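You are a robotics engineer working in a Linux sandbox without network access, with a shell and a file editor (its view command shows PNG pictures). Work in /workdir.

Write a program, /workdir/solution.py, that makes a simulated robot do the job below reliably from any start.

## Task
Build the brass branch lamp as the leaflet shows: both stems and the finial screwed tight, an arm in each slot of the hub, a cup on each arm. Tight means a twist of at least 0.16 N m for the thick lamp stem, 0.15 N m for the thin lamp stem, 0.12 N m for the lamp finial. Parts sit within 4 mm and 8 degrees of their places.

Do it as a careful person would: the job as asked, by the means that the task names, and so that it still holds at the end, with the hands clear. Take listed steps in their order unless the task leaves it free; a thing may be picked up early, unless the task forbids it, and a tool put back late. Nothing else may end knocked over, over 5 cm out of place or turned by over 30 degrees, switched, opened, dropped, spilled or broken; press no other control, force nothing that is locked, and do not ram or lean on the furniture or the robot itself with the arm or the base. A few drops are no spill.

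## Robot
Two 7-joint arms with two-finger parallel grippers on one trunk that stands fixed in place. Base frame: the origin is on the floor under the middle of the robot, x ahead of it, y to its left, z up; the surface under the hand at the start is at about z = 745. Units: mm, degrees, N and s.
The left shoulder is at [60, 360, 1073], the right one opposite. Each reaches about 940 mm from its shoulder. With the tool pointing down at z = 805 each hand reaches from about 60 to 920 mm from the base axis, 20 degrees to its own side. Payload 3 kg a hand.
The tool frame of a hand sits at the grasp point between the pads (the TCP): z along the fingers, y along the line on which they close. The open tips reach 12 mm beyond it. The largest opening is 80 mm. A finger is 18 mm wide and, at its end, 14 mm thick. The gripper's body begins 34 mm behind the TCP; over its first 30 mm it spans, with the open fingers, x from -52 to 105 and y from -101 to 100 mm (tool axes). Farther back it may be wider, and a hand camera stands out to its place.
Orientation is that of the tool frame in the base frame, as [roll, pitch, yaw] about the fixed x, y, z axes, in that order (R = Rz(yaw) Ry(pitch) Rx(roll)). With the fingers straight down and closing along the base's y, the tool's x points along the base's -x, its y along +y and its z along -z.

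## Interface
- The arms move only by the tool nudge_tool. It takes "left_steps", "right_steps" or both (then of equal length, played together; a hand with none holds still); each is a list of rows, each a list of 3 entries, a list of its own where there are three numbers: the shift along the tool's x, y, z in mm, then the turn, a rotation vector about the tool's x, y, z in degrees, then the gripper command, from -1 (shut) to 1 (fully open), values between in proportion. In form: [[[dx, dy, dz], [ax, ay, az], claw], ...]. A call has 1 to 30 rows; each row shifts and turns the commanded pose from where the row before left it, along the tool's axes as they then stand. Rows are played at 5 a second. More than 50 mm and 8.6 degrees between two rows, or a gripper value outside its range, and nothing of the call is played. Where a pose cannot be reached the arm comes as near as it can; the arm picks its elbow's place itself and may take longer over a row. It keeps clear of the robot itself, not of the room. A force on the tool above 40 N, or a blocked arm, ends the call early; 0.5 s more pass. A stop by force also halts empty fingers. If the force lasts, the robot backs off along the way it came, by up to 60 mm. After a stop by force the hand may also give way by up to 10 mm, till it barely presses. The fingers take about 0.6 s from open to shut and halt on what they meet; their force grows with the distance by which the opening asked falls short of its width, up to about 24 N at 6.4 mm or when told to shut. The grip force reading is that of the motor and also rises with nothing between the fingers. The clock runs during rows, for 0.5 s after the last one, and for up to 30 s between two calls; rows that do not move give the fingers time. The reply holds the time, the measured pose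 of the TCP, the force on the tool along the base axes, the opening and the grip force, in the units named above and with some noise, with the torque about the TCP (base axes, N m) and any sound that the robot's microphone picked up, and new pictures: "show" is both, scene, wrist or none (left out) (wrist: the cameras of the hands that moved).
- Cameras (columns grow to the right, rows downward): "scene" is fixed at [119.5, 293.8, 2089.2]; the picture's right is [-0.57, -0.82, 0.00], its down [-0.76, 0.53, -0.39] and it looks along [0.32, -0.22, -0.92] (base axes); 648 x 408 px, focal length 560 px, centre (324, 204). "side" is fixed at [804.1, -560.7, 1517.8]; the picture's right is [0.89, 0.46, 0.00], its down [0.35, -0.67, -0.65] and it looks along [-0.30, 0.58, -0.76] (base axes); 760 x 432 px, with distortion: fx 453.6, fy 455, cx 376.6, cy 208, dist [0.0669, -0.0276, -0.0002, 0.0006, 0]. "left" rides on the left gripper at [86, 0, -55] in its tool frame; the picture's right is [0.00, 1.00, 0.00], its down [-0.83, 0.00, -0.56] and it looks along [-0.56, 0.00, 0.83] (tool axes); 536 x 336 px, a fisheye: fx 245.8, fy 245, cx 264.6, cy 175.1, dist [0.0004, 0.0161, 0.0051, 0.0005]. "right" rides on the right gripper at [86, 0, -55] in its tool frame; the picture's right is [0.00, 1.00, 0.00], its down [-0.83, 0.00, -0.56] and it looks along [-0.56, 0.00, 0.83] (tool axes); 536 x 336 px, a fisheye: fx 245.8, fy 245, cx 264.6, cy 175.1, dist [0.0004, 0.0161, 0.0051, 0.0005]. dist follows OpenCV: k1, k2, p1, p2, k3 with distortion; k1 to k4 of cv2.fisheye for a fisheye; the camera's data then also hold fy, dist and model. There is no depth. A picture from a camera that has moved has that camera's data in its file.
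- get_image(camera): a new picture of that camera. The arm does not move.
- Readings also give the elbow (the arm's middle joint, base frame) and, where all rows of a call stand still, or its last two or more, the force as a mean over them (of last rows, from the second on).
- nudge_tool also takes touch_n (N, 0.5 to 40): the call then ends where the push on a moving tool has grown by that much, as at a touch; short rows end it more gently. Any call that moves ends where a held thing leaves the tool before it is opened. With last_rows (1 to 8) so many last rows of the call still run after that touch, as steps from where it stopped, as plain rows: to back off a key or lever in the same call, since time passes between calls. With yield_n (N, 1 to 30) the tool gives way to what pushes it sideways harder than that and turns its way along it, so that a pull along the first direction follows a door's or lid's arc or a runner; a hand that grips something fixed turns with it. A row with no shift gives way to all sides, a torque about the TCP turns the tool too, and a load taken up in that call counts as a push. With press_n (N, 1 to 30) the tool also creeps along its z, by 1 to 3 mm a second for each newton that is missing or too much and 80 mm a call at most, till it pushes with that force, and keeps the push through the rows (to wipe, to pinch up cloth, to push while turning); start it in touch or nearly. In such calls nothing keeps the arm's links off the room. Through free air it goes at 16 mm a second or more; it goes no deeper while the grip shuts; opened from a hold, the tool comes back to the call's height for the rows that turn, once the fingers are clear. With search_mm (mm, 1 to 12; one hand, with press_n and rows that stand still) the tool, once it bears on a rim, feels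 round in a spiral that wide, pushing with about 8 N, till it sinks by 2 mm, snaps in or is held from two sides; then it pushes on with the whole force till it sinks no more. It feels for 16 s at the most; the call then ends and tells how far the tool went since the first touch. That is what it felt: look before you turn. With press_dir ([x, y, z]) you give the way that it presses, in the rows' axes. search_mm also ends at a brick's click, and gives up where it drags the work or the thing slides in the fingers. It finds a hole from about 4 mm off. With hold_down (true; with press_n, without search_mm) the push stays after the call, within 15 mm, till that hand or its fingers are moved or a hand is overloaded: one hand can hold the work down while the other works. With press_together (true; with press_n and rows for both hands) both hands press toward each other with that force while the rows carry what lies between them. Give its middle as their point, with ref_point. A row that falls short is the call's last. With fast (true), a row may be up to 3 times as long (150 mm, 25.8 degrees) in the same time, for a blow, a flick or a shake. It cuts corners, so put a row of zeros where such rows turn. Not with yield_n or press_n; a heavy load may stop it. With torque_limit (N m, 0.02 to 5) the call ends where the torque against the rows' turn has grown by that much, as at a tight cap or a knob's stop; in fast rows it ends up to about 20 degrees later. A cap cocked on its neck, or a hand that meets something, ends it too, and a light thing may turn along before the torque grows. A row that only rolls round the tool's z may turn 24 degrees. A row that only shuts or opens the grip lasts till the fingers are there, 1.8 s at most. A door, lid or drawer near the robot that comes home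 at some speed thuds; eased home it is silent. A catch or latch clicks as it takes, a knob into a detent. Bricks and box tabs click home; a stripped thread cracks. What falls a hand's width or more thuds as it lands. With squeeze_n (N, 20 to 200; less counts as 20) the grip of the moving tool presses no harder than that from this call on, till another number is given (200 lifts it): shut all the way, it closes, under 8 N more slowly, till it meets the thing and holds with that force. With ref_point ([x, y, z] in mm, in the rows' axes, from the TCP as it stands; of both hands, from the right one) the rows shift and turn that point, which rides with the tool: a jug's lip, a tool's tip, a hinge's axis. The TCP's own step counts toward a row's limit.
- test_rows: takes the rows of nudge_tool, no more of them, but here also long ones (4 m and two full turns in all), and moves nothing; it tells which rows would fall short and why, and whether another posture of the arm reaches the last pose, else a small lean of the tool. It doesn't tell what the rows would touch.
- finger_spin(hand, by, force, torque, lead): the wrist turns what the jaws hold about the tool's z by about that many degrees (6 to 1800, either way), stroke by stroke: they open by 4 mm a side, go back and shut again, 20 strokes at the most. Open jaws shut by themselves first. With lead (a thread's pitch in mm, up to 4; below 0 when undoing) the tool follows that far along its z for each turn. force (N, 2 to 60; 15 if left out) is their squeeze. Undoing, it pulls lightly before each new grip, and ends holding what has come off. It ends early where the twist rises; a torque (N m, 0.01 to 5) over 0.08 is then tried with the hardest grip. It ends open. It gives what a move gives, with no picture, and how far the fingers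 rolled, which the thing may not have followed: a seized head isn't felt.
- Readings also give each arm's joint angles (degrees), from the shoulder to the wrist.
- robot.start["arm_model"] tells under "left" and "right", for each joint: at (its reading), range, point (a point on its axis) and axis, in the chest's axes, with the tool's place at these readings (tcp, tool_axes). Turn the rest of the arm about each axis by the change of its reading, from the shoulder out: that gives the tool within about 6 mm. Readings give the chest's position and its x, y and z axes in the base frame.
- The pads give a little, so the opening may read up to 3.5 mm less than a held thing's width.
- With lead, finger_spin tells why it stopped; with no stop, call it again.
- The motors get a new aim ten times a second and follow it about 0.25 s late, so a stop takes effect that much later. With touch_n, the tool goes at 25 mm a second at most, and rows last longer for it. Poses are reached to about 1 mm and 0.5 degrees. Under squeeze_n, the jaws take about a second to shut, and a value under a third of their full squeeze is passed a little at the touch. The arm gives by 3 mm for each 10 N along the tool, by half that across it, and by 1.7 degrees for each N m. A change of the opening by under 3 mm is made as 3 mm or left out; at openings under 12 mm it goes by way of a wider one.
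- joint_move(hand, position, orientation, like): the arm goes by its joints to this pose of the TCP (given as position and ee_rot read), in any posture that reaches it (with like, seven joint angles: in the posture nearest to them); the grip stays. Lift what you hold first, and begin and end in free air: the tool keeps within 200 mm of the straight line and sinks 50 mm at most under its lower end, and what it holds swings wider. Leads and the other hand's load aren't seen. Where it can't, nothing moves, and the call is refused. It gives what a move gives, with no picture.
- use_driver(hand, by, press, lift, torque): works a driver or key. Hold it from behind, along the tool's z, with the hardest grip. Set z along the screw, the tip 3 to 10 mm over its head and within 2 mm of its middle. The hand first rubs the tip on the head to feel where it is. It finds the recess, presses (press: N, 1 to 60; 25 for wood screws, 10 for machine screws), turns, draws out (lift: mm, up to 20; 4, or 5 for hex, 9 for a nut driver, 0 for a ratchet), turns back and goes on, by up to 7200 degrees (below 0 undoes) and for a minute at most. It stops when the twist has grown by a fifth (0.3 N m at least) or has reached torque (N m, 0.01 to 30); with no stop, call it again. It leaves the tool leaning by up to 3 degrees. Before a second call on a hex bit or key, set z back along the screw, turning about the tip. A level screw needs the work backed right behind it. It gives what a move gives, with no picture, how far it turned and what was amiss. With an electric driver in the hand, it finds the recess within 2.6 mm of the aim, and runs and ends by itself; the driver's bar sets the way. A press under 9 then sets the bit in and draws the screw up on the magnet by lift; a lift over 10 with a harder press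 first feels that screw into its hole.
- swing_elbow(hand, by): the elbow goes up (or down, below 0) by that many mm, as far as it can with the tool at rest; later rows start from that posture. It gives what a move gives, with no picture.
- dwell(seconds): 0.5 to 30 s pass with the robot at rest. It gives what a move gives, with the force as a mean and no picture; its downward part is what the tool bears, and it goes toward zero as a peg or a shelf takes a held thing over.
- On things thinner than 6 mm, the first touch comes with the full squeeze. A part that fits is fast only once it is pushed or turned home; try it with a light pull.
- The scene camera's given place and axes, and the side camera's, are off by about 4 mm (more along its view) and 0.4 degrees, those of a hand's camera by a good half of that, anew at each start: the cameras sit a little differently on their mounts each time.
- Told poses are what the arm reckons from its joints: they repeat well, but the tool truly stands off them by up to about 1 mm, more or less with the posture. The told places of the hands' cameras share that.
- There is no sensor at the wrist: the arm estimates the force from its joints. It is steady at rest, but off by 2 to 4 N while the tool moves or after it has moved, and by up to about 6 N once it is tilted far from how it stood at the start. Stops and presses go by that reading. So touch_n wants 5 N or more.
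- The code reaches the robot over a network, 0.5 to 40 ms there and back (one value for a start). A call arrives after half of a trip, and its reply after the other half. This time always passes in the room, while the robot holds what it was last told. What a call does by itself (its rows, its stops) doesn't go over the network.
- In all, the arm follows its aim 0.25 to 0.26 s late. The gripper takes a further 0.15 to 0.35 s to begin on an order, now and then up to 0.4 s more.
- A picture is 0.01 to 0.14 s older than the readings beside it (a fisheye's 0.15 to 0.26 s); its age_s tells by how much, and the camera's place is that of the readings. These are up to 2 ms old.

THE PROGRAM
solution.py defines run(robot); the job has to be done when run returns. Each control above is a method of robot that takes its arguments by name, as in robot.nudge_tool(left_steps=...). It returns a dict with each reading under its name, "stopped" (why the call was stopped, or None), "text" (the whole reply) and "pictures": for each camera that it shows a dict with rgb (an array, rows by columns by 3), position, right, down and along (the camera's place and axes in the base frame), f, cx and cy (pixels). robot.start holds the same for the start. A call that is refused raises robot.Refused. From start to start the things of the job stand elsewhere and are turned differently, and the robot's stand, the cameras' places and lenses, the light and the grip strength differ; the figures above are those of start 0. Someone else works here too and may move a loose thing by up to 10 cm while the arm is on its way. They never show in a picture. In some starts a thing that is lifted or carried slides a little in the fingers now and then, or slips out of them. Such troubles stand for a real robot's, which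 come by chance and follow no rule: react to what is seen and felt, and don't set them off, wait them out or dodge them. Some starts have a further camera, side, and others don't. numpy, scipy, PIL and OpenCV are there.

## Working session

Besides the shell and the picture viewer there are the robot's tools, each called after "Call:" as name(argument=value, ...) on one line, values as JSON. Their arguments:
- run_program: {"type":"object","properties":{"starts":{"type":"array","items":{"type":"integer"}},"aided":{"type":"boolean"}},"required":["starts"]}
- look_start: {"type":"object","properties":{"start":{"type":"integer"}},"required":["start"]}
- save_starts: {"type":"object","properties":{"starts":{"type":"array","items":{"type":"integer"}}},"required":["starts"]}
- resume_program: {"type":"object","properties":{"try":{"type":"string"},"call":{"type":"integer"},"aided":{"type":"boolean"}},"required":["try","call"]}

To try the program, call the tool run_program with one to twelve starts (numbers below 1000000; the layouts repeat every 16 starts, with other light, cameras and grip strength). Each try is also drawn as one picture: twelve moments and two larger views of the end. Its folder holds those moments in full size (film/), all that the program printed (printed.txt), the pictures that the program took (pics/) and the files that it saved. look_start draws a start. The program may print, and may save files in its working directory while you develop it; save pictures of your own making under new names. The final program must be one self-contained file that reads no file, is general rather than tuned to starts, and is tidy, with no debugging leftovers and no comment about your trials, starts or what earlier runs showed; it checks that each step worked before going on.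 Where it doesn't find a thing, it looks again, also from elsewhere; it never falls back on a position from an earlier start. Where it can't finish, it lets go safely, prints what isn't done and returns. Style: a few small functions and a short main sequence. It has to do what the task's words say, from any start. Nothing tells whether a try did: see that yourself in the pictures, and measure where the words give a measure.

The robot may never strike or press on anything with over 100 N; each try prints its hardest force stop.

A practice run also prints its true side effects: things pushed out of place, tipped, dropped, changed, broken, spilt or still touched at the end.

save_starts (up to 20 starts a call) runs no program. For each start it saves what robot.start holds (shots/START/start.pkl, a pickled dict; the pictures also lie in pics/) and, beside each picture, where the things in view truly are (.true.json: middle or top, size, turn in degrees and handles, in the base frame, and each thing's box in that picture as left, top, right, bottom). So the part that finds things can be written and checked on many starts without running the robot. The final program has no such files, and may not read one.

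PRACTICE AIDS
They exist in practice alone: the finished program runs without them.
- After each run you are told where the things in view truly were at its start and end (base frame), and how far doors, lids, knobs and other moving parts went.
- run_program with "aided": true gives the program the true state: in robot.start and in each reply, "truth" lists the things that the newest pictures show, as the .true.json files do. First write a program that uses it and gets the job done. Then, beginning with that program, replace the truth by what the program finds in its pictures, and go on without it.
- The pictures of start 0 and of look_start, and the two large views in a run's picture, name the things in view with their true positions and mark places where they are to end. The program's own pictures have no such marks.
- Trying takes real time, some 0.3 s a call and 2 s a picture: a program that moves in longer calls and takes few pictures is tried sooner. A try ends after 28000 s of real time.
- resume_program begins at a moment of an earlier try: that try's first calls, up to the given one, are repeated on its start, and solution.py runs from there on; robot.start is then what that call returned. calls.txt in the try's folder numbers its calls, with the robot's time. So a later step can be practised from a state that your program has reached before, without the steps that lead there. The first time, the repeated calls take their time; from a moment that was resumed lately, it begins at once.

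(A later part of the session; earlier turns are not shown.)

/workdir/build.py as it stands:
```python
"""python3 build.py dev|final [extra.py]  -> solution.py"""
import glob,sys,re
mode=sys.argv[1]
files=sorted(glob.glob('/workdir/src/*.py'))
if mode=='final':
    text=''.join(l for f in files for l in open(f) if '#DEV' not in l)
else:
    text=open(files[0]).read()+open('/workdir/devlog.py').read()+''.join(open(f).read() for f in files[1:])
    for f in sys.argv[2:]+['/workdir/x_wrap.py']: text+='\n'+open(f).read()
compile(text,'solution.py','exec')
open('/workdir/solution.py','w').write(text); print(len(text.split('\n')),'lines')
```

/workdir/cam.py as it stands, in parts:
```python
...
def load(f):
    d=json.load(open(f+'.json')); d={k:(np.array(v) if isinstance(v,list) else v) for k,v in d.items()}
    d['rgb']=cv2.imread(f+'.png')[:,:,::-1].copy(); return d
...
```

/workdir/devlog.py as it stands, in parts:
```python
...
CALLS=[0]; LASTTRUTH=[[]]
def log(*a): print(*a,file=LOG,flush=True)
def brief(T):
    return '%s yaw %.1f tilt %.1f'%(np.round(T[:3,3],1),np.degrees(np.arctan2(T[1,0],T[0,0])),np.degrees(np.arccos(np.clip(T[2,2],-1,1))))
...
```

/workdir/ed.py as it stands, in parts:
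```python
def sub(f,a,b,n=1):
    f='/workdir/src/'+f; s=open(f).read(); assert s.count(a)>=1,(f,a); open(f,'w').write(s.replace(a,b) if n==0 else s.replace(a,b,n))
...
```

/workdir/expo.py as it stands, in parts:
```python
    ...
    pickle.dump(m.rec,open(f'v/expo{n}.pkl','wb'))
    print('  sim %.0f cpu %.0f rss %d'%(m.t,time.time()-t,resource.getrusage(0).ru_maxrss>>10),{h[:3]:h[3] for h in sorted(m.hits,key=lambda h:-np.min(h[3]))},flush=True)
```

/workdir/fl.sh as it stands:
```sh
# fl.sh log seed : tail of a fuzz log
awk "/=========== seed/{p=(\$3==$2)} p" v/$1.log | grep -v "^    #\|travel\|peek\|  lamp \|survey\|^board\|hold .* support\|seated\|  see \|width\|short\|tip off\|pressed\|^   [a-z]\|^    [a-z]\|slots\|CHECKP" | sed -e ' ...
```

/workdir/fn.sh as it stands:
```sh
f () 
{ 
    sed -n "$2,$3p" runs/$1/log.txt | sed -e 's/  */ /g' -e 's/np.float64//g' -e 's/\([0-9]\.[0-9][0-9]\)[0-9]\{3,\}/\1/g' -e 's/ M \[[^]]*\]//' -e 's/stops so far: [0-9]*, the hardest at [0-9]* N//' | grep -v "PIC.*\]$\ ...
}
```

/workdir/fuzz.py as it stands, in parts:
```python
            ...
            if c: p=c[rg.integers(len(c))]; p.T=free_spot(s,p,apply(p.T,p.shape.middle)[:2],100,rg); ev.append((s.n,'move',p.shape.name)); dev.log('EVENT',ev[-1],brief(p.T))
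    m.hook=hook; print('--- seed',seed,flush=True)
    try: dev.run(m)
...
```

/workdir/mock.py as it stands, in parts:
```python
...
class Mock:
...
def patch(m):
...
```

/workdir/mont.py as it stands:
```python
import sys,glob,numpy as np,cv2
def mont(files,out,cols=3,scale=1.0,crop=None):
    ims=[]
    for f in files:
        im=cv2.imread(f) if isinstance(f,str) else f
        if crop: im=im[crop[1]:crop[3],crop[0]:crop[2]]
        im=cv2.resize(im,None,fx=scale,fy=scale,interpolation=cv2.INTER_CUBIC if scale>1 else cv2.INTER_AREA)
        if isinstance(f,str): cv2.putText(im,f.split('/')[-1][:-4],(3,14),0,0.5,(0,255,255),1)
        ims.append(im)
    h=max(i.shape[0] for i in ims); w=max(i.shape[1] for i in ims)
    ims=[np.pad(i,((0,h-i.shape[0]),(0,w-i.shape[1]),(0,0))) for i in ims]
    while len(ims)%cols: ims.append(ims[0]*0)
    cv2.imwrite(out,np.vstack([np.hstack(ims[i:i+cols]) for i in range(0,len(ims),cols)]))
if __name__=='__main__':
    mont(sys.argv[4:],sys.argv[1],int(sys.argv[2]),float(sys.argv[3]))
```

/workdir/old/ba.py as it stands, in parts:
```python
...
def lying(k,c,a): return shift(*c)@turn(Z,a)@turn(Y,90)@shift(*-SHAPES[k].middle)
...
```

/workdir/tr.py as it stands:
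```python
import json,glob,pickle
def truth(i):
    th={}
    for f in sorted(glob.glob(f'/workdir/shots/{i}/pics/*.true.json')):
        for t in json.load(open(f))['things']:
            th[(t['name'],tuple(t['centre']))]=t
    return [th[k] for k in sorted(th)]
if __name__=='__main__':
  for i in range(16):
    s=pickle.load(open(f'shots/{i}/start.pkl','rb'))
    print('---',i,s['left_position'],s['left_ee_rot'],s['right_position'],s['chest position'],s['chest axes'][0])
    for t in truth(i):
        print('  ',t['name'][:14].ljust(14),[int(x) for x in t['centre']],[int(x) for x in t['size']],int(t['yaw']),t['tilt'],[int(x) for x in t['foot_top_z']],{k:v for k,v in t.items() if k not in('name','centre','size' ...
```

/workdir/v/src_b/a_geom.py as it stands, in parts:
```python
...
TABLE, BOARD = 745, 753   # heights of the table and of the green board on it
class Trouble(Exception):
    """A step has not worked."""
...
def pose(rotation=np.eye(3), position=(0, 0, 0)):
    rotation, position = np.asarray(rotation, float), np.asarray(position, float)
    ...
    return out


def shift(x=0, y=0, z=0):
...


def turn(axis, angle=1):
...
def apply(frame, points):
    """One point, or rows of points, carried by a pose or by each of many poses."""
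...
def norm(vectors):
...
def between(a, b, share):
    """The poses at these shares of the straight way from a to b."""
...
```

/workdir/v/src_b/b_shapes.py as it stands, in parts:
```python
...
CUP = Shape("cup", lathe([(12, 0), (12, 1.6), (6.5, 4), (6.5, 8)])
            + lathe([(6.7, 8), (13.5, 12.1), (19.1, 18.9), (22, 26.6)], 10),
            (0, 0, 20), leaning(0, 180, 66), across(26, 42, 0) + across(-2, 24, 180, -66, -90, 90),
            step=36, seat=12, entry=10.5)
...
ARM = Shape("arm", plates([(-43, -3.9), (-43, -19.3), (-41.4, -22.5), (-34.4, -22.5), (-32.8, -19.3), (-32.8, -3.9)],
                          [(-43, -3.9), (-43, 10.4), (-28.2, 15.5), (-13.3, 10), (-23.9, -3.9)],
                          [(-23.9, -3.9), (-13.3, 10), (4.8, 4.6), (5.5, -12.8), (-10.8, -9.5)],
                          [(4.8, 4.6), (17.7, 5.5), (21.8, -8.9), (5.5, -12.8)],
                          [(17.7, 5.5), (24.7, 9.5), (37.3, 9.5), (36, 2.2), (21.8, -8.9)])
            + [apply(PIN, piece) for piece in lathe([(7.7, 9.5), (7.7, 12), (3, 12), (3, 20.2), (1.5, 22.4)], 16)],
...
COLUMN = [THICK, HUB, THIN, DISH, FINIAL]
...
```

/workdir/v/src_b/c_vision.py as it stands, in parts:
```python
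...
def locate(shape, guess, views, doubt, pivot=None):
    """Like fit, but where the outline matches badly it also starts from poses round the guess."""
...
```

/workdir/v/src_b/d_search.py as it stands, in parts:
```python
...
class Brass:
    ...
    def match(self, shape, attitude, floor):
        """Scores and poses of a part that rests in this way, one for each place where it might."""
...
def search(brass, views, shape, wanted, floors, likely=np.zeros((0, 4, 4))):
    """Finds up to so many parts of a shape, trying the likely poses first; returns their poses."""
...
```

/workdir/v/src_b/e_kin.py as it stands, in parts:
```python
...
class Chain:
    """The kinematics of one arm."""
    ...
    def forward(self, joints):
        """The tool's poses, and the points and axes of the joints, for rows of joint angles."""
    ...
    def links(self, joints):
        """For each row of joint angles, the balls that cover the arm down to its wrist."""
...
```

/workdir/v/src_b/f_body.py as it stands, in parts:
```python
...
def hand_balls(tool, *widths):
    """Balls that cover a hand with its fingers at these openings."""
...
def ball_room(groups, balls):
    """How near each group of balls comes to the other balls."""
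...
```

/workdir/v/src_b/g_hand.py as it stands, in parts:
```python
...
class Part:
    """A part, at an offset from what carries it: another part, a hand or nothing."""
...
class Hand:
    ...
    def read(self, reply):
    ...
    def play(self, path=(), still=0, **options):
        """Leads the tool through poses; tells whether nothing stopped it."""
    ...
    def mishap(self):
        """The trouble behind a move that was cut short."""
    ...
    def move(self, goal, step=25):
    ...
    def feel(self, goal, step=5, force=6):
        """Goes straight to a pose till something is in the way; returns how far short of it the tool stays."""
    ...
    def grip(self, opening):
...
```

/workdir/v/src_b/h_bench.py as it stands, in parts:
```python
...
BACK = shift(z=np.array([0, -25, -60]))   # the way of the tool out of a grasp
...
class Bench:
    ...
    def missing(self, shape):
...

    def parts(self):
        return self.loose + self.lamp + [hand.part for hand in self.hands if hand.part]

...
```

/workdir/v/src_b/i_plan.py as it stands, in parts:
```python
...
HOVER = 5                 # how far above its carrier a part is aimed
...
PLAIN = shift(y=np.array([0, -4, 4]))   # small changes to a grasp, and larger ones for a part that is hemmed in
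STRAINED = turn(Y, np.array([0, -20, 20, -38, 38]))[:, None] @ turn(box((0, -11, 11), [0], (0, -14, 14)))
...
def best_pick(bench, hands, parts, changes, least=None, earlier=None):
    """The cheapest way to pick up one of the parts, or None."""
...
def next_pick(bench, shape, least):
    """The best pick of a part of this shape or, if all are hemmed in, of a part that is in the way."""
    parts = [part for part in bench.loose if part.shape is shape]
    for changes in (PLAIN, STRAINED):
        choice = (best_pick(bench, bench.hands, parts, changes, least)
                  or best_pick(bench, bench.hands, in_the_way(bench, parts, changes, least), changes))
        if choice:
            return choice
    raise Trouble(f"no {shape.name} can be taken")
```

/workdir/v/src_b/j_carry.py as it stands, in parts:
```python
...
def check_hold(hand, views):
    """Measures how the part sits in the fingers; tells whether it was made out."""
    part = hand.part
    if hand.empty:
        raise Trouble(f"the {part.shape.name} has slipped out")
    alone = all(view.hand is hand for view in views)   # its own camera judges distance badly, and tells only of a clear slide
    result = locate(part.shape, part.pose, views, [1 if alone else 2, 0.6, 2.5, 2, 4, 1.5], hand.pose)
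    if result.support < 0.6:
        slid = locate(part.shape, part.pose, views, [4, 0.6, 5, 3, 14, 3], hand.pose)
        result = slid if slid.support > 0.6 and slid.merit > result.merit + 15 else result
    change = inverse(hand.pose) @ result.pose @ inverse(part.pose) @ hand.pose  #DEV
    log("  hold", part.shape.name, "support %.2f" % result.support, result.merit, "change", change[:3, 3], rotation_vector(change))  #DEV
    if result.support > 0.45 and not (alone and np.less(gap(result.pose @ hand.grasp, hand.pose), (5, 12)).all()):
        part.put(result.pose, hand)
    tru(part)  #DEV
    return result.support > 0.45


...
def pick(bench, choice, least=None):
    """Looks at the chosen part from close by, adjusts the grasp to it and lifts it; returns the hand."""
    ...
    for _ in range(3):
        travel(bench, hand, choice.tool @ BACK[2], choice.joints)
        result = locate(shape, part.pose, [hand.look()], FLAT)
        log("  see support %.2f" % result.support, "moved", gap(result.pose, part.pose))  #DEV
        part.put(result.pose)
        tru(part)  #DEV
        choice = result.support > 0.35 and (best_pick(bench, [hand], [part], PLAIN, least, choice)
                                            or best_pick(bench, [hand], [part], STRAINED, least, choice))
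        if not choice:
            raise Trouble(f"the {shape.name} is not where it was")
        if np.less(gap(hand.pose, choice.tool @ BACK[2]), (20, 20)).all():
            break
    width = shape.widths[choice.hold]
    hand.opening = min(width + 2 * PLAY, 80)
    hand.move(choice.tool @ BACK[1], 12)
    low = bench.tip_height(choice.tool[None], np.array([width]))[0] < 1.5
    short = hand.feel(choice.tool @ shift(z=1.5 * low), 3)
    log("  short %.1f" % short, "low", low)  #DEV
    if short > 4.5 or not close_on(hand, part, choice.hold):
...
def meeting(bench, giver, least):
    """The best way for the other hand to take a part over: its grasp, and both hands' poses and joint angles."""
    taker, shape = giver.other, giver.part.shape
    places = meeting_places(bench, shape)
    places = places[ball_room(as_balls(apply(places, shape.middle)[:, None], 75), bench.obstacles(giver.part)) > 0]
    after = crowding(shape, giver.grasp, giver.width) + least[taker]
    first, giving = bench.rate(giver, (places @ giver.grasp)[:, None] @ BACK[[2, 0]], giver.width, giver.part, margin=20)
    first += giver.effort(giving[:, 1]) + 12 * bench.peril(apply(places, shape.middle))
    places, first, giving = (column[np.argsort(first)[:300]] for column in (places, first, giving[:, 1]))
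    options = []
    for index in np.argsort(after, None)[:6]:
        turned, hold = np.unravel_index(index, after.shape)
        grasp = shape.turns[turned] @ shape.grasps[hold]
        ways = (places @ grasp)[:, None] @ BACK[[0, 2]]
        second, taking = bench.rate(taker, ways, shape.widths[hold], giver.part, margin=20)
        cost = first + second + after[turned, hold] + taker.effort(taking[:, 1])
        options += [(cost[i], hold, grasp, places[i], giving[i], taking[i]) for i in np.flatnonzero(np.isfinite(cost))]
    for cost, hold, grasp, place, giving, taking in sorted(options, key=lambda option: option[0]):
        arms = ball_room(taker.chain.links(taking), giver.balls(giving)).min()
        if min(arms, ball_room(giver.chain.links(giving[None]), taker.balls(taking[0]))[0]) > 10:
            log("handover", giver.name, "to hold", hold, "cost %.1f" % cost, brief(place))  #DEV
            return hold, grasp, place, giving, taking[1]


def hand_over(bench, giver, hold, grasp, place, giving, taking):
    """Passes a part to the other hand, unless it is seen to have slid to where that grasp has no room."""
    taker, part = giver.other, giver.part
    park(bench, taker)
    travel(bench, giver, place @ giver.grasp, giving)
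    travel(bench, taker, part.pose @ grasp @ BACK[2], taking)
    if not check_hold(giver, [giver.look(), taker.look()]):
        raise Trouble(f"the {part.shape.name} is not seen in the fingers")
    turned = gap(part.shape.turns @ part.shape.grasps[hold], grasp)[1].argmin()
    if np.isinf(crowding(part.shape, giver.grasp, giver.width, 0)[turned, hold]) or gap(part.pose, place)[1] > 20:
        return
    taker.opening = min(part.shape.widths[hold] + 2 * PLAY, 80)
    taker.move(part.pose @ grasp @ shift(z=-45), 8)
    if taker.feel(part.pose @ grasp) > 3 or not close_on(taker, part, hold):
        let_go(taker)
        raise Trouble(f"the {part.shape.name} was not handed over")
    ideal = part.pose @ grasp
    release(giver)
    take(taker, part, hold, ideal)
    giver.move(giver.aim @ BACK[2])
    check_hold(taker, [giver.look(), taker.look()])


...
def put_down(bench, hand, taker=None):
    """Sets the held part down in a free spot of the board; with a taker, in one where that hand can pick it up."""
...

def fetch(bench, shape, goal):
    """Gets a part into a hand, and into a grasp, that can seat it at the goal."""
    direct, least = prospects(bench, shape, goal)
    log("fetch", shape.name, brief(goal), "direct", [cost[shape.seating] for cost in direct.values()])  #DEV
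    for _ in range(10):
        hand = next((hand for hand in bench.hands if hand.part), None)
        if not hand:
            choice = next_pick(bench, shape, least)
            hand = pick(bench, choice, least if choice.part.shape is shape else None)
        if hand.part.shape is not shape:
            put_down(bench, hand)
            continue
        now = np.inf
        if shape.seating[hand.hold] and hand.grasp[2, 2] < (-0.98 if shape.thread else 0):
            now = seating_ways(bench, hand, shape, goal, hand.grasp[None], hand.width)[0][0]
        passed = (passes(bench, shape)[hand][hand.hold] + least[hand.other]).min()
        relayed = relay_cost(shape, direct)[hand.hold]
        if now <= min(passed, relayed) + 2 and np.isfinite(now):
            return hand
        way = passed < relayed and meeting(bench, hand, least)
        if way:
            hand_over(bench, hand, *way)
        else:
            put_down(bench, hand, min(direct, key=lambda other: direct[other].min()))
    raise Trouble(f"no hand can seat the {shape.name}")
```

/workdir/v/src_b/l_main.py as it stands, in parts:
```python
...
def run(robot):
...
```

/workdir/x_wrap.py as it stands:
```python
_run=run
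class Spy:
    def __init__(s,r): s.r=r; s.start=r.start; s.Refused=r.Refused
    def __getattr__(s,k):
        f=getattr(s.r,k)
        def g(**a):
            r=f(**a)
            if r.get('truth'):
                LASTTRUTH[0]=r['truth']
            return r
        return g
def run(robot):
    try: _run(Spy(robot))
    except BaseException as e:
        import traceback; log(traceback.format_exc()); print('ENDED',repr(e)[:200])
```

```bash
cd /workdir; cat > t20.py <<'EOF'
from dev import *
import re
st=pickle.load(open('shots/0/start.pkl','rb')); C={k[0]:Chain(st,k) for k in('left','right')}
def balls(k,q,w):
    T=C[k].forward(q[None])[0][0]; return hand_balls(T,w)[::3],C[k].links(q[None])[0]
def clear(k,q,w,Q,W):
    o='l' if k=='r' else 'r'; (h1,l1),(h2,l2)=balls(k,q,w),balls(o,Q[o],W[o])
    d=cdist(l1[:,:3],l2[:,:3])-l1[:,3:]-l2[:,3]; i=np.unravel_index(d.argmin(),d.shape)
    return round(d.min()),tuple(map(int,i)),round(ball_room(l1[None],h2)[0]),round(ball_room(l2[None],h1)[0])
ok=[]
for f in sorted(glob.glob('runs/038_*/log.txt')):
    Q={};W={};L=open(f).read().split('\n')
    for i,l in enumerate(L):
        m=re.match(r'\s+#\d+ (\w) t.* w (\S+) \S+ q \[([^]]*)\]',l)
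        if m:
            k=m.group(1); Q[k]=np.array(m.group(3).split(),float); W[k]=float(m.group(2))
            if len(Q)==2: ok.append((*clear(k,Q[k],W[k],Q,W),f[14:17],l.split()[0]))
        if l.startswith('REFUSED'):
            q=np.array(l[9:-1].split(),float); k=L[i+1].split()[1]
            if k not in 'lr': continue
            print(f[14:17],i,k,'link-link,idx,mylink-hand,hand-theirlink',clear(k,q,W[k],Q,W),'other',Q['l' if k=='r' else 'r'])
for c in (0,2,3): print(sorted(ok,key=lambda r:r[c])[:24:3])
EOF
python3 t20.py; . ./fn.sh; n=$(grep -n "REFUSED" runs/038_start116/log.txt | head -1 | cut -d: -f1); f 038_start116 $((n-12)) $((n+4)) 150
```

```text
118 1065 r link-link,idx,mylink-hand,hand-theirlink (37, (15, 11), 88, 43) other [  24.   46.    1.   65.   -1.   69. -117.]
118 1067 r link-link,idx,mylink-hand,hand-theirlink (37, (15, 11), 88, 43) other [  24.   46.    1.   65.   -1.   69. -117.]
119 880 r link-link,idx,mylink-hand,hand-theirlink (364, (13, 11), 428, 283) other [  -8.  -20.    0.  140.    0.   60. -101.]
120 1198 r link-link,idx,mylink-hand,hand-theirlink (27, (15, 11), 75, 32) other [  25.   46.    1.   65.    0.   70. -118.]
120 1200 r link-link,idx,mylink-hand,hand-theirlink (27, (15, 11), 75, 32) other [  25.   46.    1.   65.    0.   70. -118.]
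121 1272 r link-link,idx,mylink-hand,hand-theirlink (7, (13, 10), 131, 50) other [  30.   48.    2.   62.   -1.   71. -150.]
122 1023 r link-link,idx,mylink-hand,hand-theirlink (37, (15, 11), 83, 43) other [  26.   36.    1.   82.    0.   63. -117.]
122 1025 r link-link,idx,mylink-hand,hand-theirlink (37, (15, 11), 83, 43) other [  26.   36.    1.   82.    0.   63. -117.]
124 494 r link-link,idx,mylink-hand,hand-theirlink (16, (13, 7), 139, 57) other [ 56.  55.   4.  87. -94.  91. -38.]
127 407 l link-link,idx,mylink-hand,hand-theirlink (360, (10, 13), 304, 382) other [ -7. -20.  -1. 140.   0.  60. -52.]
[(9, (13, 10), 133, 49, '121', '#605'), (25, (15, 11), 71, 30, '120', '#578'), (26, (7, 4), 243, 112, '119', '#341'), (30, (15, 11), 85, 36, '117', '#499'), (33, (11, 15), 28, 127, '127', '#375'), (35, (11, 15), 37, 114, '116', '#384'), (37, (7, 14), 45, 157, '119', '#356'), (37, (11, 15), 36, 112, '123', '#428')]
[(85, (14, 11), 8, 126, '125', '#398'), (103, (14, 11), 26, 147, '120', '#483'), (124, (14, 11), 29, 159, '126', '#383'), (50, (10, 13), 32, 172, '121', '#614'), (38, (11, 15), 35, 123, '127', '#371'), (37, (11, 15), 36, 112, '123', '#429'), (40, (11, 15), 36, 123, '127', '#370'), (35, (11, 15), 37, 114, '116', '#383')]
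[(20, (15, 11), 70, 25, '116', '#557'), (25, (15, 11), 71, 30, '120', '#578'), (102, (15, 11), 120, 37, '127', '#46'), (36, (15, 11), 82, 41, '122', '#497'), (128, (15, 10), 166, 43, '127', '#45'), (114, (15, 11), 127, 44, '122', '#45'), (32, (14, 11), 85, 46, '125', '#210'), (83, (15, 8), 99, 47, '127', '#409')]sed: invalid option -- '1'
Usage: sed [OPTION]... {script-only-if-no-other-script} [input-file]...

  -n, --quiet, --silent
                 suppress automatic printing of pattern space
      --debug
                 annotate program execution
  -e script, --expression=script
                 add the script to the commands to be executed
  -f script-file, --file=script-file
                 add the contents of script-file to the commands to be executed
  --follow-symlinks
                 follow symlinks when processing in place
  -i[SUFFIX], --in-place[=SUFFIX]
                 edit files in place (makes backup if SUFFIX supplied)
  -l N, --line-length=N
                 specify the desired line-wrap length for the 'l' command
  --posix
                 disable all GNU extensions.
  -E, -r, --regexp-extended
                 use extended regular expressions in the script
                 (for portability use POSIX -E).
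  -s, --separate
                 consider files as separate rather than as a single,
                 continuous long stream.
      --sandbox
                 operate in sandbox mode (disable e/r/w commands).
  -u, --unbuffered
                 load minimal amounts of data from the input files and flush
                 the output buffers more often
  -z, --null-data
                 separate lines by NUL characters
      --help     display this help and exit
      --version  output version information and exit

If no -e, --expression, -f, or --file option is given, then the first
non-option argument is taken as the sed script to interpret.  All
remaining arguments are names of input files; if no input files are
specified, then the standard input is read.

GNU sed home page: <https://www.gnu.org/software/sed/>.
General help using GNU software: <https://www.gnu.org/gethelp/>.
```

```bash
cd /workdir; . ./fn.sh; grep -E "#29[0-2] " runs/038_start121/log.txt | cut -c1-300; python3 - <<'EOF'
from dev import *
print(ARM.grasps[11][:3,3],ARM.grasps[14][:3,3]); P=shift(671.8,189.9,890.3)@turn(Y,0.9); print((P@ARM.grasps[11])[:3,3],(P@ARM.grasps[11]@shift(z=-45))[:3,3])
EOF
python3 armstat.py 038 | grep -v "^[^|]*| short 0\.[0-9] at[^|]*$" | cut -c1-330
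```

```text
    #290 r t838.3 [593.5 189.6 885.1] [-3.7, -79.3, -176.7] F [ 1.3 -1.1  1.3] M [-0.1, 0.19, 0.24] w 17.7 0.0 q [  51   56    9   90 -128   86  -32]   
    #291 r t841.0 [638.1 189.4 894.7] [-4.0, -79.3, -176.4] F [ 1.6 -0.5 -0.2] M [-0.08, -0.03, 0.13] w 17.7 0.0 q [  48   58    9   83 -130   81  -34]   
    #292 r t842.2 [578.5 189.4 882.8] [-3.7, -79.4, -176.6] F [ 2.5 -0.8  1. ] M [-0.03, -0.03, 0.19] w 17.7 0.0 q [  51   55   10   92 -127   88  -31]   
[-36.   0.   3.] [-10.   0.   6.]
[635.85 189.9  893.87] [591.42 189.9  886.75]
038_start11 l  179 g32 | short 7.2 at 14.3 dF [-1.5  1.9  1.8] tip [ 1.5  0.7 13.3] P11.9 dF [ 1.4  1.1 -3.1] 
038_start11 r -179 g43 | short 1.0 at 12.5 dF [-0.8  1.  -0.7] tip [-0.1 -0.3 13.1] P1.0 dF [ 1.6 -0.1 -2.6] 
038_start11 l   24 g25 | short 1.4 at 12.9 dF [-2.7 -0.9 -0.3] tip [-0.2 -0.4 13.5] P0.5 dF [-5.   0.2  4. ] 
038_start11 r  -48 g25 | short 1.2 at 13.4 dF [-2.  -0.3  0. ] tip [ 0.6  0.4 12.9] P0.5 dF [-2.1 -3.1  3.9] 
038_start12 l   37 g36 | short 1.0 at 13.3 dF [-2.2 -4.2  0.6] tip [ 0.1 -0.5 14.4] P-0.1 dF [ 2.8 -5.4 -0.1] 
038_start12 r -107 g35 | short 1.1 at 14.2 dF [-0.4 -0.1 -0.7] tip [ 0.5  0.4 13.3] P-0.3 dF [-3.2  1.9  2.4] 
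038_start12 l -179 g36 | short 4.5 at 15.5 dF [ 3.5 -4.6  0.9] tip [ 0.7 -1.2 17.7] | short 5.4 at 16.8 dF [ 0.3 -2.3  0.2] tip [ 1.3 -2.2 16.9] | short 4.9 at 17.1 dF [ 5.3 -4.   6.1] tip [ 1.3 -2.3 18.1] TRO
038_start12 l   35 g36 | short 1.0 at 13.1 dF [-2.  -1.5 -0.2] tip [-0.9 -0.8 13.3] P-0.0 dF [-3.  -0.7  3.4] 
038_start12 r  -37 g36 | short 1.1 at 13.8 dF [-0.1 -0.4  1. ] tip [ 0.   0.3 14. ] P-0.4 dF [ 1.6  2.2 -1.9] 
038_start12 l  107 g35 | short 1.1 at 12.3 dF [ 0.2 -0.3  0.3] tip [ 0.5  0.2 12. ] P0.8 dF [0.  2.4 3. ] 
038_start12 r -115 g37 | short 1.4 at 14.8 dF [1.5 0.5 3.3] tip [ 0.3 -0.2 14.2] P14.7 dF [ 0.7  1.  -0.7] 
038_start12 r  173 g37 | short 3.2 at 14.0 dF [4.8 3.9 0.9] tip [ 0.8  0.2 14.7] P-0.8 dF [ 6.   4.3 -0.7] 
038_start12 r -108 g35 | short 1.0 at 12.6 dF [ 1.2  1.9 -0.2] tip [ 1.2  1.1 12.7] P0.6 dF [7.1 1.  1.5] 
038_start12 l -180 g34 | short 1.0 at 13.9 dF [-0.5 -1.   0.6] tip [ 1.   0.2 13.2] P0.2 dF [ 4.6 -2.2  1.1] 
038_start12 l  106 g40 | short 5.3 at 13.1 dF [-3.4  0.4  0.8] tip [ 0.3 -0.3 13.5] P0.6 dF [-2.9 -0.7  3.1] 
```

```bash
cd /workdir; . ./fn.sh; n=$(grep -n "TROUBLE the arm does not" runs/038_start120/log.txt | cut -d: -f1); s=$(head -n $n runs/038_start120/log.txt | grep -n "^seat arm" | tail -1 | cut -d: -f1); sed -n "$s,${n}p" runs/038_start120/log.txt | sed -e 's/  */ /g' -e 's/np.float64//g' -e 's/ M \[[^]]*\]//' -e 's/ q \[[^]]*\]//' | grep -v "travel vias" | cut -c1-130; echo ......; tail -n +$n runs/038_start120/log.txt | grep -A45 "^seat arm" | head -46 | grep -E "seat|hold|short|tip off|lamp|pressed" | cut -c1-130
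```

```text
seat arm left [580.4 29.6 870.2] yaw -178.8 tilt 0.0
 #415 r t991.1 [ 486.4 -419.8 1070.4] [-179.9, 0.2, 141.3] F [ 0.2 -1.3 -0.4] w 18.0 0.0 
 #416 l t994.9 [ 631.1 -31.2 1043.8] [180.0, 29.1, -179.7] F [-0.2 0.2 0.3] w 4.0 34.9 
 #417 l t996.1 [550.6 -31.3 934. ] [179.7, 28.9, -179.5] F [-1.3 1.5 -0.9] w 4.0 34.8 
 #418 l PIC 119 [-0.1 0.8 0.4] [-2. 0. -0.]
 lamp left support 0.69 120 moved [ 0.5 -0.4 -0. ] to [638.9 30.4]
 hold arm support 0.76 76 change [-0.4 0.3 0. ] [-0.1 0.7 0.4]
 arm [558.4 -30.5 933.4] yaw -178.7 tilt 0.2
 #419 r t998.9 [ 486.6 -419.5 1070.4] [-179.9, 0.1, 141.3] F [ 1.1 0. -0.6] w 79.6 0.1 
 peek right rating 0.5 cost 11.8 eye [ 746.4 -191.3 917.1] tilt 22
 #420 r t1003.5 [ 696.3 -104.4 898.1] [-180.0, 22.1, -60.0] F [ 0.2 -1.5 2. ] w 79.6 0.1 
 #421 r PIC 120 [ 1.4 -0.1 1.1] [-3. 1. 0.]
 lamp right support 0.87 172 moved [0.8 0.7 0. ] to [639.7 31.1]
 hold arm support 0.82 98 change [-1.3 0.2 -0.2] [-0.2 -0.7 0.5]
 arm [559.5 -30.3 934.3] yaw -179.1 tilt 0.6
 #422 l t1005.8 [570.6 28.2 895.8] [180.0, 26.6, -179.0] F [ 0.2 -0.4 0.4] w 4.0 34.9 
 #423 r PIC 121 [ 1.4 -0. 0.9] [-3. 1. 0.]
 lamp right support 0.84 159 moved [0.8 0.6 0.2] to [639.7 31. ]
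 hold arm support 0.78 48 change [ 0.7 -0. -0.1] [-0.6 0.4 0.2]
 arm [578.8 29.2 895.4] yaw -178.6 tilt 2.4
 #424 l t1007.1 [573.1 28.2 892.8] [-179.1, 27.0, -178.9] F [ 0. -0.2 0.7] w 4.0 35.0 
 #425 l t1008.5 [574. 28.3 890.6] [-179.2, 27.0, -179.0] F [0.6 0.1 0.3] w 4.0 35.0 stopped in row 4 (left hand): the force on the
 #426 l t1009.9 [573.5 28.9 889.6] [-179.1, 27.1, -178.8] F [1.3 0.9 0.4] w 4.0 35.5 stopped in row 3 (left hand): the force on th
 #427 l t1012.4 [572.6 28.9 887.9] [-179.2, 26.3, -178.7] F [-2.1 2. -2.4] w 4.0 35.1 
 #428 l t1013.3 [572.5 28.6 887.5] [-179.3, 26.7, -178.5] F [-3.6 4.3 1.6] w 4.0 34.7 
 short 4.5, then at 15.5
 #429 r PIC 122 [1.6 0.1 0.9] [-3. 1. 0.]
 lamp right support 0.85 163 moved [ 0.9 0.6 -0. ] to [639.8 31. ]
 hold arm support 0.72 36 change [-0.1 0. -0.9] [-0.6 -1.7 -0.1]
 arm [580.4 29.7 888.2] yaw -178.0 tilt 0.7
 tip off [ 0.7 -1.2 17.7] entry 19.3
 #430 l t1014.8 [569.8 28.3 895. ] [-178.5, 24.8, -178.9] F [ 1.2 -1. -0.2] w 4.0 35.0 
 #431 r PIC 123 [ 1.4 -0. 0.9] [-3. 1. 0.]
 lamp right support 0.85 160 moved [0.8 0.7 0.1] to [639.7 31.1]
 hold arm support 0.78 49 change [ 0.1 -0. -0.2] [-0.9 0.7 -0.1]
 arm [577.5 29.3 895.4] yaw -178.3 tilt 3.1
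 #432 l t1016.1 [572.3 28.3 892.5] [-177.7, 25.6, -179.1] F [ 0.7 -1.1 -1.4] w 4.0 35.2 
 #433 l t1017.5 [573. 28.5 889.7] [-177.6, 26.0, -179.0] F [-0.5 0.1 0. ] w 4.0 34.5 stopped in row 4 (left hand): the force on th
 #434 l t1018.8 [572.8 28.8 889.6] [-177.9, 25.8, -179.6] F [-0.3 1. -0.4] w 4.0 34.9 stopped in row 3 (left hand): the force on t
 #435 l t1021.3 [572.5 29.7 888.3] [-178.0, 25.8, -179.0] F [-1. 1.8 -0.3] w 4.0 34.6 
 #436 l t1022.3 [572.3 29.8 887.9] [-178.0, 25.7, -179.0] F [ 0.4 1.2 -1.2] w 4.0 34.8 stopped in row 2 (left hand): the force on 
 short 5.4, then at 16.8
 #437 r PIC 124 [ 1.5 -0.1 0.8] [-3. 1. 0.]
 lamp right support 0.88 173 moved [0.9 0.5 0. ] to [639.8 31. ]
 hold arm support 0.74 37 change [-0. -0. 0.4] [-0.4 -0.5 -0.1]
 arm [580.2 30.8 888.2] yaw -178.3 tilt 1.7
 tip off [ 1.3 -2.2 16.9] entry 19.3
 #438 l t1023.6 [570.4 28.7 896. ] [-177.1, 25.0, -179.1] F [ 0.4 0.4 -0.8] w 4.0 35.1 
 #439 r PIC 125 [ 1.5 -0.2 0.8] [-3. 1. 0.]
 lamp right support 0.84 160 moved [ 1.1 0.3 -0.1] to [640. 30.8]
 hold arm support 0.75 46 change [-0.1 -0. -0.4] [-0.6 0.2 -0. ]
 arm [578.2 29.7 896.6] yaw -178.5 tilt 2.6
 #440 l t1025.0 [573.1 29.6 892. ] [-176.5, 25.7, -179.4] F [ 0.2 -0.3 -0.2] w 4.0 34.9 
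 #441 l t1026.4 [572.9 29.1 889.4] [-176.5, 26.1, -179.3] F [-0.1 -0.7 0.5] w 4.0 35.1 stopped in row 4 (left hand): the force on 
 #442 l t1027.7 [572.5 29. 889. ] [-176.9, 25.6, -179.1] F [0.6 0. 1.4] w 4.0 35.0 stopped in row 3 (left hand): the force on the 
 #443 l t1030.2 [572.8 30.7 888.2] [-176.9, 25.3, -179.4] F [-2. 1.6 1.9] w 4.0 35.0 
 #444 l t1031.1 [572.7 30.4 887.9] [-176.9, 25.7, -179.3] F [-5.2 3.6 5.9] w 4.0 35.3 
 short 4.9, then at 17.1
 #445 r PIC 126 [1.6 0.1 0.9] [-3. 1. 0.]
 lamp right support 0.85 159 moved [ 0.9 0.8 -0.2] to [639.8 31.2]
 hold arm support 0.75 38 change [ 0.6 -0. -0.3] [-0.1 -1.2 0.1]
 arm [579.8 31.3 888.7] yaw -178.8 tilt 0.7
 tip off [ 1.3 -2.3 18.1] entry 19.3
 #446 l t1032.7 [572.9 30.6 891.6] [-176.8, 25.2, -179.5] F [0. 0.9 0.9] w 4.0 34.4 
 #447 l t1036.3 [552. -31.1 935.5] [179.8, 28.6, -179.9] F [0. 0.3 0.6] w 4.0 34.6 
TROUBLE the arm does not go in
......
seat arm right [581.5  29.4 870.2] yaw -178.8 tilt 0.0
  lamp right support 0.74 151 moved [ 0.1 -0.3 -0. ] to [639.5  30.2]
  hold arm support 0.80 84 change [ 0.1 -0.2  1.7] [-0.5  0.7 -0.9]
  lamp left support 0.74 119 moved [-0.5 -0.4 -0.6] to [639.   29.9]
  hold arm support 0.85 109 change [-0.7 -0.2  0.5] [-0.5 -2.7 -0.9]
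  lamp left support 0.73 114 moved [-0.6 -0.4 -0.3] to [638.9  29.8]
  hold arm support 0.71 41 change [ 0.4  0.  -0.7] [0.3 2.4 0.1]
  short 0.3, then at 12.8
  lamp left support 0.73 113 moved [-0.6 -0.4 -0.4] to [638.9  29.8]
  hold arm support 0.69 33 change [ 0.7  0.  -0.1] [ 0.  -1.2 -0.2]
  tip off [ 0.7 -0.1 13.6] entry 19.3
  pressed to 0.7
  lamp left support 0.71 108 moved [-0.5 -0.5 -0.4] to [639.   29.7]
  lamp right support 0.73 100 moved [ 0.6 -0.1 -0.1] to [640.1  30.2]
  seated? arm support 0.63 33 [-0.3 -2.3  0.4] [ 0.4 -1.  -2.9]
CHECKPOINT call 534 lamp 11 YAWS []
pick cup left hold 0 cost 16.3 [ 553.1 -147.7  753. ] yaw 33.5 tilt 0.2
```

```bash
cd /workdir; cat > t21.py <<'EOF'
import re,sys,glob,numpy as np
from scipy.spatial.transform import Rotation as Ro
np.set_printoptions(precision=2,suppress=True,linewidth=200)
rows=[]
for d in sorted(g for a in sys.argv[1:] for g in glob.glob('runs/%s_*/log.txt'%a)):
    out=None
    for l in open(d):
        if l.startswith('seat arm'): out=l.split()[2][0]; yaw=float(re.search(r'yaw (\S+)',l).group(1)); last=None; first=None
        elif out:
            m=re.match(r'\s+#\d+ (\w) t\S+ \[([^]]*)\] \[([^]]*)\]',l)
            if m and m.group(1)==out: last=Ro.from_euler('xyz',[float(x) for x in m.group(3).split(',')],degrees=True).as_matrix()
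            if 'hold arm' in l and not first: R=last
            if l.startswith('  short') and not first: first=float(re.findall(r'-?[\d.]+',l)[0])+1e-9
            if 'tip off' in l:
                tip=[float(x) for x in re.search(r'\[([^]]*)\]',l).group(1).split()]
                y=Ro.from_euler('z',-yaw,degrees=True).apply(R[:,1]); y*=np.sign(y[1])
                rows.append((np.degrees(y[2]),np.degrees(-y[0]),first,*tip,yaw,out=='l')); out=None
A=np.array(rows); print(len(A),'roll mean/std',A[:,0].mean(),A[:,0].std(),'yaw',A[:,1].mean(),A[:,1].std())
print('rough ones (roll, yaw err, short, tip xyz, yaw, left)'); print(A[A[:,2]>2])
G=A[A[:,5]<15]; print('entered: tip mean',G[:,3:5].mean(0),'std',G[:,3:5].std(0),'corr tip y with roll, yaw',np.corrcoef(G[:,4],G[:,0])[0,1],np.corrcoef(G[:,4],G[:,1])[0,1])
print('fit tip y on roll,yaw',np.linalg.lstsq(np.c_[G[:,:2],np.ones(len(G))],G[:,4],rcond=None)[0])
EOF
python3 t21.py 033 034 035 038
```

```text
123 roll mean/std 0.06447509300610307 0.5077206972440925 yaw 0.18873206650243546 0.5642512515179517
rough ones (roll, yaw err, short, tip xyz, yaw, left)
[[   0.36   -0.38    5.      1.     -1.     13.5   112.7     1.  ]
 [   0.19   -0.07    3.5     0.8    -0.6    16.4  -179.9     1.  ]
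 [   0.29    0.71    4.3    -0.4     1.     17.5   161.3     1.  ]
 [   0.27    0.26    3.9     0.6     0.5    17.3  -119.6     0.  ]
 [  -0.55    0.04    3.2    -2.     -0.2    19.1  -119.6     0.  ]
 [   0.81    0.5     2.4    -1.      0.7    17.8   102.8     1.  ]
 [   0.47    1.84    7.2     1.5     0.7    13.3   179.1     1.  ]
 [  -0.     -0.2     4.5     0.7    -1.2    17.7  -178.8     1.  ]
 [  -0.18    0.39    3.2     0.8     0.2    14.7   173.3     0.  ]
 [   0.6    -0.16    5.3     0.3    -0.3    13.5   106.3     1.  ]]
entered: tip mean [ 0.53 -0.02] std [0.56 0.5 ] corr tip y with roll, yaw 0.16463324991888426 0.49488653418035994
fit tip y on roll,yaw [-0.07  0.47 -0.1 ]
```

```bash
cd /workdir; cat > /tmp/e5.py <<'EOF'
from ed import *
sub('j_carry.py','taker.feel(part.pose @ grasp) > 3 or','taker.feel(part.pose @ grasp) > 4.5 or')
sub('j_carry.py','taker.balls(taking[0]))[0]) > 10:','taker.balls(taking[0]))[0]) > 35:')
sub('j_carry.py','''    result = locate(part.shape, part.pose, views, [1 if alone else 2, 0.6, 2.5, 2, 4, 1.5], hand.pose)''',
'''    tilt = 0.4 if part.shape.widths[hand.hold] < 5 else 1.8   # the pads keep a flat part square
    result = locate(part.shape, part.pose, views, [1 if alone else 2, 0.6, 2.5, tilt, 4, tilt], hand.pose)''')
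sub('i_plan.py','''a part that is in the way."""
    parts = [part for part in bench.loose if part.shape is shape]''','''a part that is in the way, or None."""
    parts = bench.lying(shape)''')
sub('i_plan.py','''    raise Trouble(f"no {shape.name} can be taken")''','')
sub('h_bench.py','''    def parts(self):''','''    def lying(self, shape):
        return [part for part in self.loose if part.shape is shape]

    def parts(self):''')
sub('j_carry.py','''def fetch(bench''','''def uncover(bench, shape):
    """Moves a part out from under the branches, taking off the cups and arms above it; tells whether that can be done."""
    bare = copy(bench)
    bare.lamp = bench.lamp[:1 + len(COLUMN)]
    wanted = best_pick(bare, bench.hands, bench.lying(shape), STRAINED)
    while wanted and bench.lamp != bare.lamp:
        carriers = [part.carrier for part in bench.lamp]
        place = min((part for part in bench.lamp if part.shape in (ARM, CUP) and part not in carriers),
                    key=lambda part: norm((part.pose - wanted.tool)[:2, 3]) + 99 * (part.pose[:2, 3] @ (0, 0)))
        bench.lamp.remove(place)
        bench.loose.append(Part(place.shape, place.pose))
        choice = best_pick(bench, bench.hands, bench.loose[-1:], PLAIN)
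        if not choice:
            break
        put_down(bench, pick(bench, choice))
        choice = best_pick(bench, bench.hands, [wanted.part], STRAINED)
        if choice:
            put_down(bench, pick(bench, choice))
            return True
    return False


def fetch(bench'''.replace(" + 99 * (part.pose[:2, 3] @ (0, 0))",""))
sub('j_carry.py','''            hand = pick(bench, choice, least if''','''            if not choice:
                raise Trouble(f"a {shape.name} lay under the branches" if uncover(bench, shape) else f"no {shape.name} can be taken")
            hand = pick(bench, choice, least if''')
EOF
PYTHONPATH=. python3 /tmp/e5.py; tail -12 src/i_plan.py | cat -A | cut -c1-100 | tail -5; cat mkresume.py; grep -n "def checkpoint" -A14 devlog.py | cut -c1-200; cut -c1-160 x_resume.py | head -30
```

```text
        choice = (best_pick(bench, bench.hands, parts, changes, least)$
                  or best_pick(bench, bench.hands, in_the_way(bench, parts, changes, least), changes
        if choice:$
            return choice$
$
"""python3 mkresume.py run:call ...  -> x_resume.py"""
import sys,pickle,base64
states=[]
for a in sys.argv[1:]:
    r,c=a.split(':'); st=pickle.load(open(f'runs/{r}/state{c}.pkl','rb'))
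    st['t']=[float(l.split()[1]) for l in open(f'runs/{r}/calls.txt') if l.split()[0]==c][0]; st['call']=int(c)
    states.append(st)
open('x_resume.py','w').write('''
import pickle,base64
STATES=pickle.loads(base64.b64decode(%r))
def _init(bench,robot):
    r=robot.dwell(seconds=0.5); st=min(STATES,key=lambda s:abs(s['t']+0.8-r['t']))
    CALLS[0]=st['call']+1; log('RESUME',st['call'],st['t'],r['t'])
    robot.start=dict(r,arm_model=st['model'])
    bench.hands=left,right=Hand(robot,'left'),Hand(robot,'right'); left.other,right.other=right,left
    SH={s.name:s for s in KIT}
    bench.board=st['board']; bench.loose=[Part(SH[n],T) for n,T in st['loose']]; old=[]; bench.lamp=[]; bench.places=design(); bench.slack=[]; bench.missed=[]
    for n,T,c in st['lamp']:
        old.append(Part(SH[n],T,None if c is None else old[c]))
        p=min((p for p in bench.places if p.shape is SH[n]),key=lambda p:gap(p.pose,old[-1].pose)[0]); bench.lamp.append(p)
        if n!='arm': p.offset=T
    for h,c,o in zip(bench.hands,st['cams'],st['open']): h.camera_error=c; h.opening=o
Bench.__init__=_init
_look_round=look_round; _SKIP=[1]
def look_round(bench):
    if _SKIP: _SKIP.pop()
    else: _look_round(bench)
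'''%base64.b64encode(pickle.dumps(states)).decode())
27:def checkpoint(b):
28-    import pickle
29-    names={id(p):i for i,p in enumerate(b.lamp)}
30-    st=dict(board=b.board,cams=[h.camera_error for h in b.hands],open=[h.opening for h in b.hands],loose=[(p.shape.name,p.pose) for p in b.loose],lamp=[(p.shape.name,p.offset,names.get(id(p.carrier
31-    log('CHECKPOINT call',CALLS[0],'lamp',len(b.lamp),'YAWS',[t['yaw'] for k in ('foot','thick','hub','thin','finial') for t in LASTTRUTH[0] if k in t['name'] and norm(np.array(t['centre'][:2])-b.l
32-    if globals().get('LOGNAME') is None: pickle.dump(st,open('state%d.pkl'%CALLS[0],'wb'))
33-def on_trouble(b): pass

import pickle,base64
STATES=pickle.loads(base64.b64decode('gASVpRMAAAAAAABdlH2UKIwFYm9hcmSUjBZudW1weS5fY29yZS5tdWx0aWFycmF5lIwMX3JlY29uc3RydWN0lJOUjAVudW1weZSMB25kYXJyYXmUk5RLAIWUQw
def run(robot):
    warnings.simplefilter("ignore")
    r=robot.dwell(seconds=0.5); st=min(STATES,key=lambda s:abs(s['t']+0.8-r['t']))
    CALLS[0]=st['call']+1; log('RESUME',st['call'],st['t'],r['t'])
    robot.start=dict(r,arm_model=st['model'])
    bench=Bench.__new__(Bench); bench.hands=left,right=Hand(robot,'left'),Hand(robot,'right'); left.other,right.other=right,left
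    SH={s.name:s for s in KIT}
    bench.board=st['board']; bench.loose=[Part(SH[n],T) for n,T in st['loose']]; bench.lamp=[]
    for n,T,c in st['lamp']: bench.lamp.append(Part(SH[n],T,None if c is None else bench.lamp[c]))
    for h,c,o in zip(bench.hands,st['cams'],st['open']): h.camera_error=c; h.opening=o
    finish(bench)
```

```bash
cd /workdir; python3 - <<'EOF'
s=open('src/i_plan.py').read().rstrip('\n')+'\n'; open('src/i_plan.py','w').write(s)
EOF
cat > t22.py <<'EOF'
"""mock: the last cup (or arm) ends under the branches"""
import mock,sys,dev,traceback
from mock import *
for seed in map(int,sys.argv[1:]):
    rg=np.random.default_rng(seed); m=Mock(seed); patch(m); dev.CALLS[0]=0; t=time.time(); dev.log('=========== seed',seed); done=[]
    shape,count=(ARM,10) if seed%4==3 else (CUP,15)
    def checkpoint(b):
        if len(b.lamp)==count and not done:
            done.append(1); p=[p for p in m.parts if p.shape is shape and p.T[2,3]<800][0]; tree=cKDTree(np.vstack([q.cloud for q in b.lamp]))
            while True:
                r,a,k=rg.uniform(78,100),rg.uniform(0,360),rg.integers(3) if shape is CUP else 2
                T=turn(Z,rg.uniform(0,360))@shape.rests[k]; c=apply(T,shape.middle)
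                T=shift(*(apply(b.lamp[0].pose@turn(Z,a),r*X)[:2]-c[:2]),BOARD-apply(T,shape.cloud)[:,2].min())@T
                if tree.query(apply(T,shape.cloud))[0].min()>2: break
            p.T=T; print('--- seed',seed,shape.name,'r %.0f a %.0f rest %d'%(r,a,k),flush=True)
    dev.checkpoint=checkpoint
    try: dev.run(m)
    except Exception: traceback.print_exc(file=sys.stdout)
    print('  sim %.0f cpu %.0f'%(m.t,time.time()-t),{h[:3]:h[3] for h in sorted(m.hits,key=lambda h:-np.min(h[3]))},flush=True)
EOF
export OMP_NUM_THREADS=1; rm -f v/m1.log v/m2.log; (MLOG=v/m1.log timeout 570 python3 t22.py 0 1 2 3 4 5 > v/o1.txt 2>&1 & MLOG=v/m2.log timeout 570 python3 t22.py 8 9 10 11 12 13 > v/o2.txt 2>&1; wait); cat v/o1.txt v/o2.txt | cut -c1-200 | uniq -c
```

```text
      1 --- seed 0 cup r 92 a 97 rest 0
      1 Setback: the cup is not where it was
      1 Setback: a cup lay under the branches
      1 The lamp is built.
      1   sim 1455 cpu 50 {}
      1 --- seed 1 cup r 89 a 342 rest 0
      1 Setback: the cup is not where it was
      1 Setback: a cup lay under the branches
      1 The lamp is built.
      1   sim 1552 cpu 58 {}
      1 --- seed 2 cup r 91 a 262 rest 2
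      1 Setback: the cup is not where it was
      1 Setback: a cup lay under the branches
      1 The lamp is built.
      1   sim 1482 cpu 50 {}
      1 --- seed 3 arm r 91 a 34 rest 2
      1 Setback: the arm is not where it was
      2 Setback: the arm was not gripped
      2 Setback: no arm can be taken
      1 Not done: arm, cup, cup, cup, cup, cup, the last check of threads and seats
      1   sim 1073 cpu 36 {}
      1 --- seed 4 cup r 99 a 184 rest 2
      1 Setback: the cup is not where it was
      1 Setback: a cup lay under the branches
      1 The lamp is built.
      1   sim 1592 cpu 71 {}
      1 --- seed 5 cup r 96 a 291 rest 1
      1 Setback: the cup is not where it was
      1 The lamp is built.
      1   sim 1312 cpu 52 {(575, 'l', 'cup'): -1.9}
      1 --- seed 8 cup r 85 a 355 rest 0
      1 Setback: the cup is not where it was
      4 Setback: no cup can be taken
      1 Not done: cup, the last check of threads and seats
      1   sim 1154 cpu 47 {}
      1 --- seed 9 cup r 97 a 103 rest 0
      1 Setback: the cup is not where it was
      1 Setback: a cup lay under the branches
      1 The lamp is built.
      1   sim 1468 cpu 54 {}
      1 --- seed 10 cup r 99 a 75 rest 2
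      1 Setback: the cup is not where it was
      1 The lamp is built.
      1   sim 1272 cpu 46 {}
      1 --- seed 11 arm r 95 a 241 rest 2
      1 Setback: the arm is not where it was
      1 The lamp is built.
      1   sim 1307 cpu 46 {}
      1 --- seed 12 cup r 84 a 341 rest 0
      1 Setback: the cup is not where it was
      1 Setback: a cup lay under the branches
      1 The lamp is built.
      1   sim 1384 cpu 48 {}
      1 --- seed 13 cup r 97 a 308 rest 0
      1 Setback: the cup is not where it was
      1 Setback: a cup lay under the branches
      1 The lamp is built.
      1   sim 1388 cpu 57 {}
```

```bash
cd /workdir; cat > x_drop.py <<'EOF'
_insert=insert; _seat=seat; DROPS={(ARM,9),(CUP,13),(CUP,15)}; _B=[]
def seat(bench,hand,place):
    _B[:]=[bench]; return _seat(bench,hand,place)
def insert(hand,goal,look):
    shape=hand.part.shape; key=(shape,len(_B[0].lamp))
    if key in DROPS:
        DROPS.remove(key); share=np.random.default_rng(int(abs(hand.pose[:3,3].sum())*100)).uniform(.1,1)
        hand.move(between(hand.aim,goal@shift(0,0,shape.entry+HOVER)@hand.grasp,share),15)
        log('TESTDROP',shape.name,'share %.2f'%share,brief(hand.part.pose)); print('test drop',shape.name,'%.2f'%share)
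        hand.grip(hand.width+14); hand.play(still=3); hand.move(hand.aim@BACK[2]); hand.grip(0)
        raise hand.mishap()
    return _insert(hand,goal,look)
_N=[0]
def on_trouble(bench):
    _N[0]+=1
    if _N[0]>10 or _B and _B[0].missing(CUP)+_B[0].missing(ARM)>0 and _N[1:]==[len(_B[0].lamp)]*2: raise SystemExit('too many troubles')
    _N[1:]=(_N[1:]+[len(bench.lamp)])[-2:]
EOF
python3 build.py dev x_drop.py
```

```text
1871 lines
```

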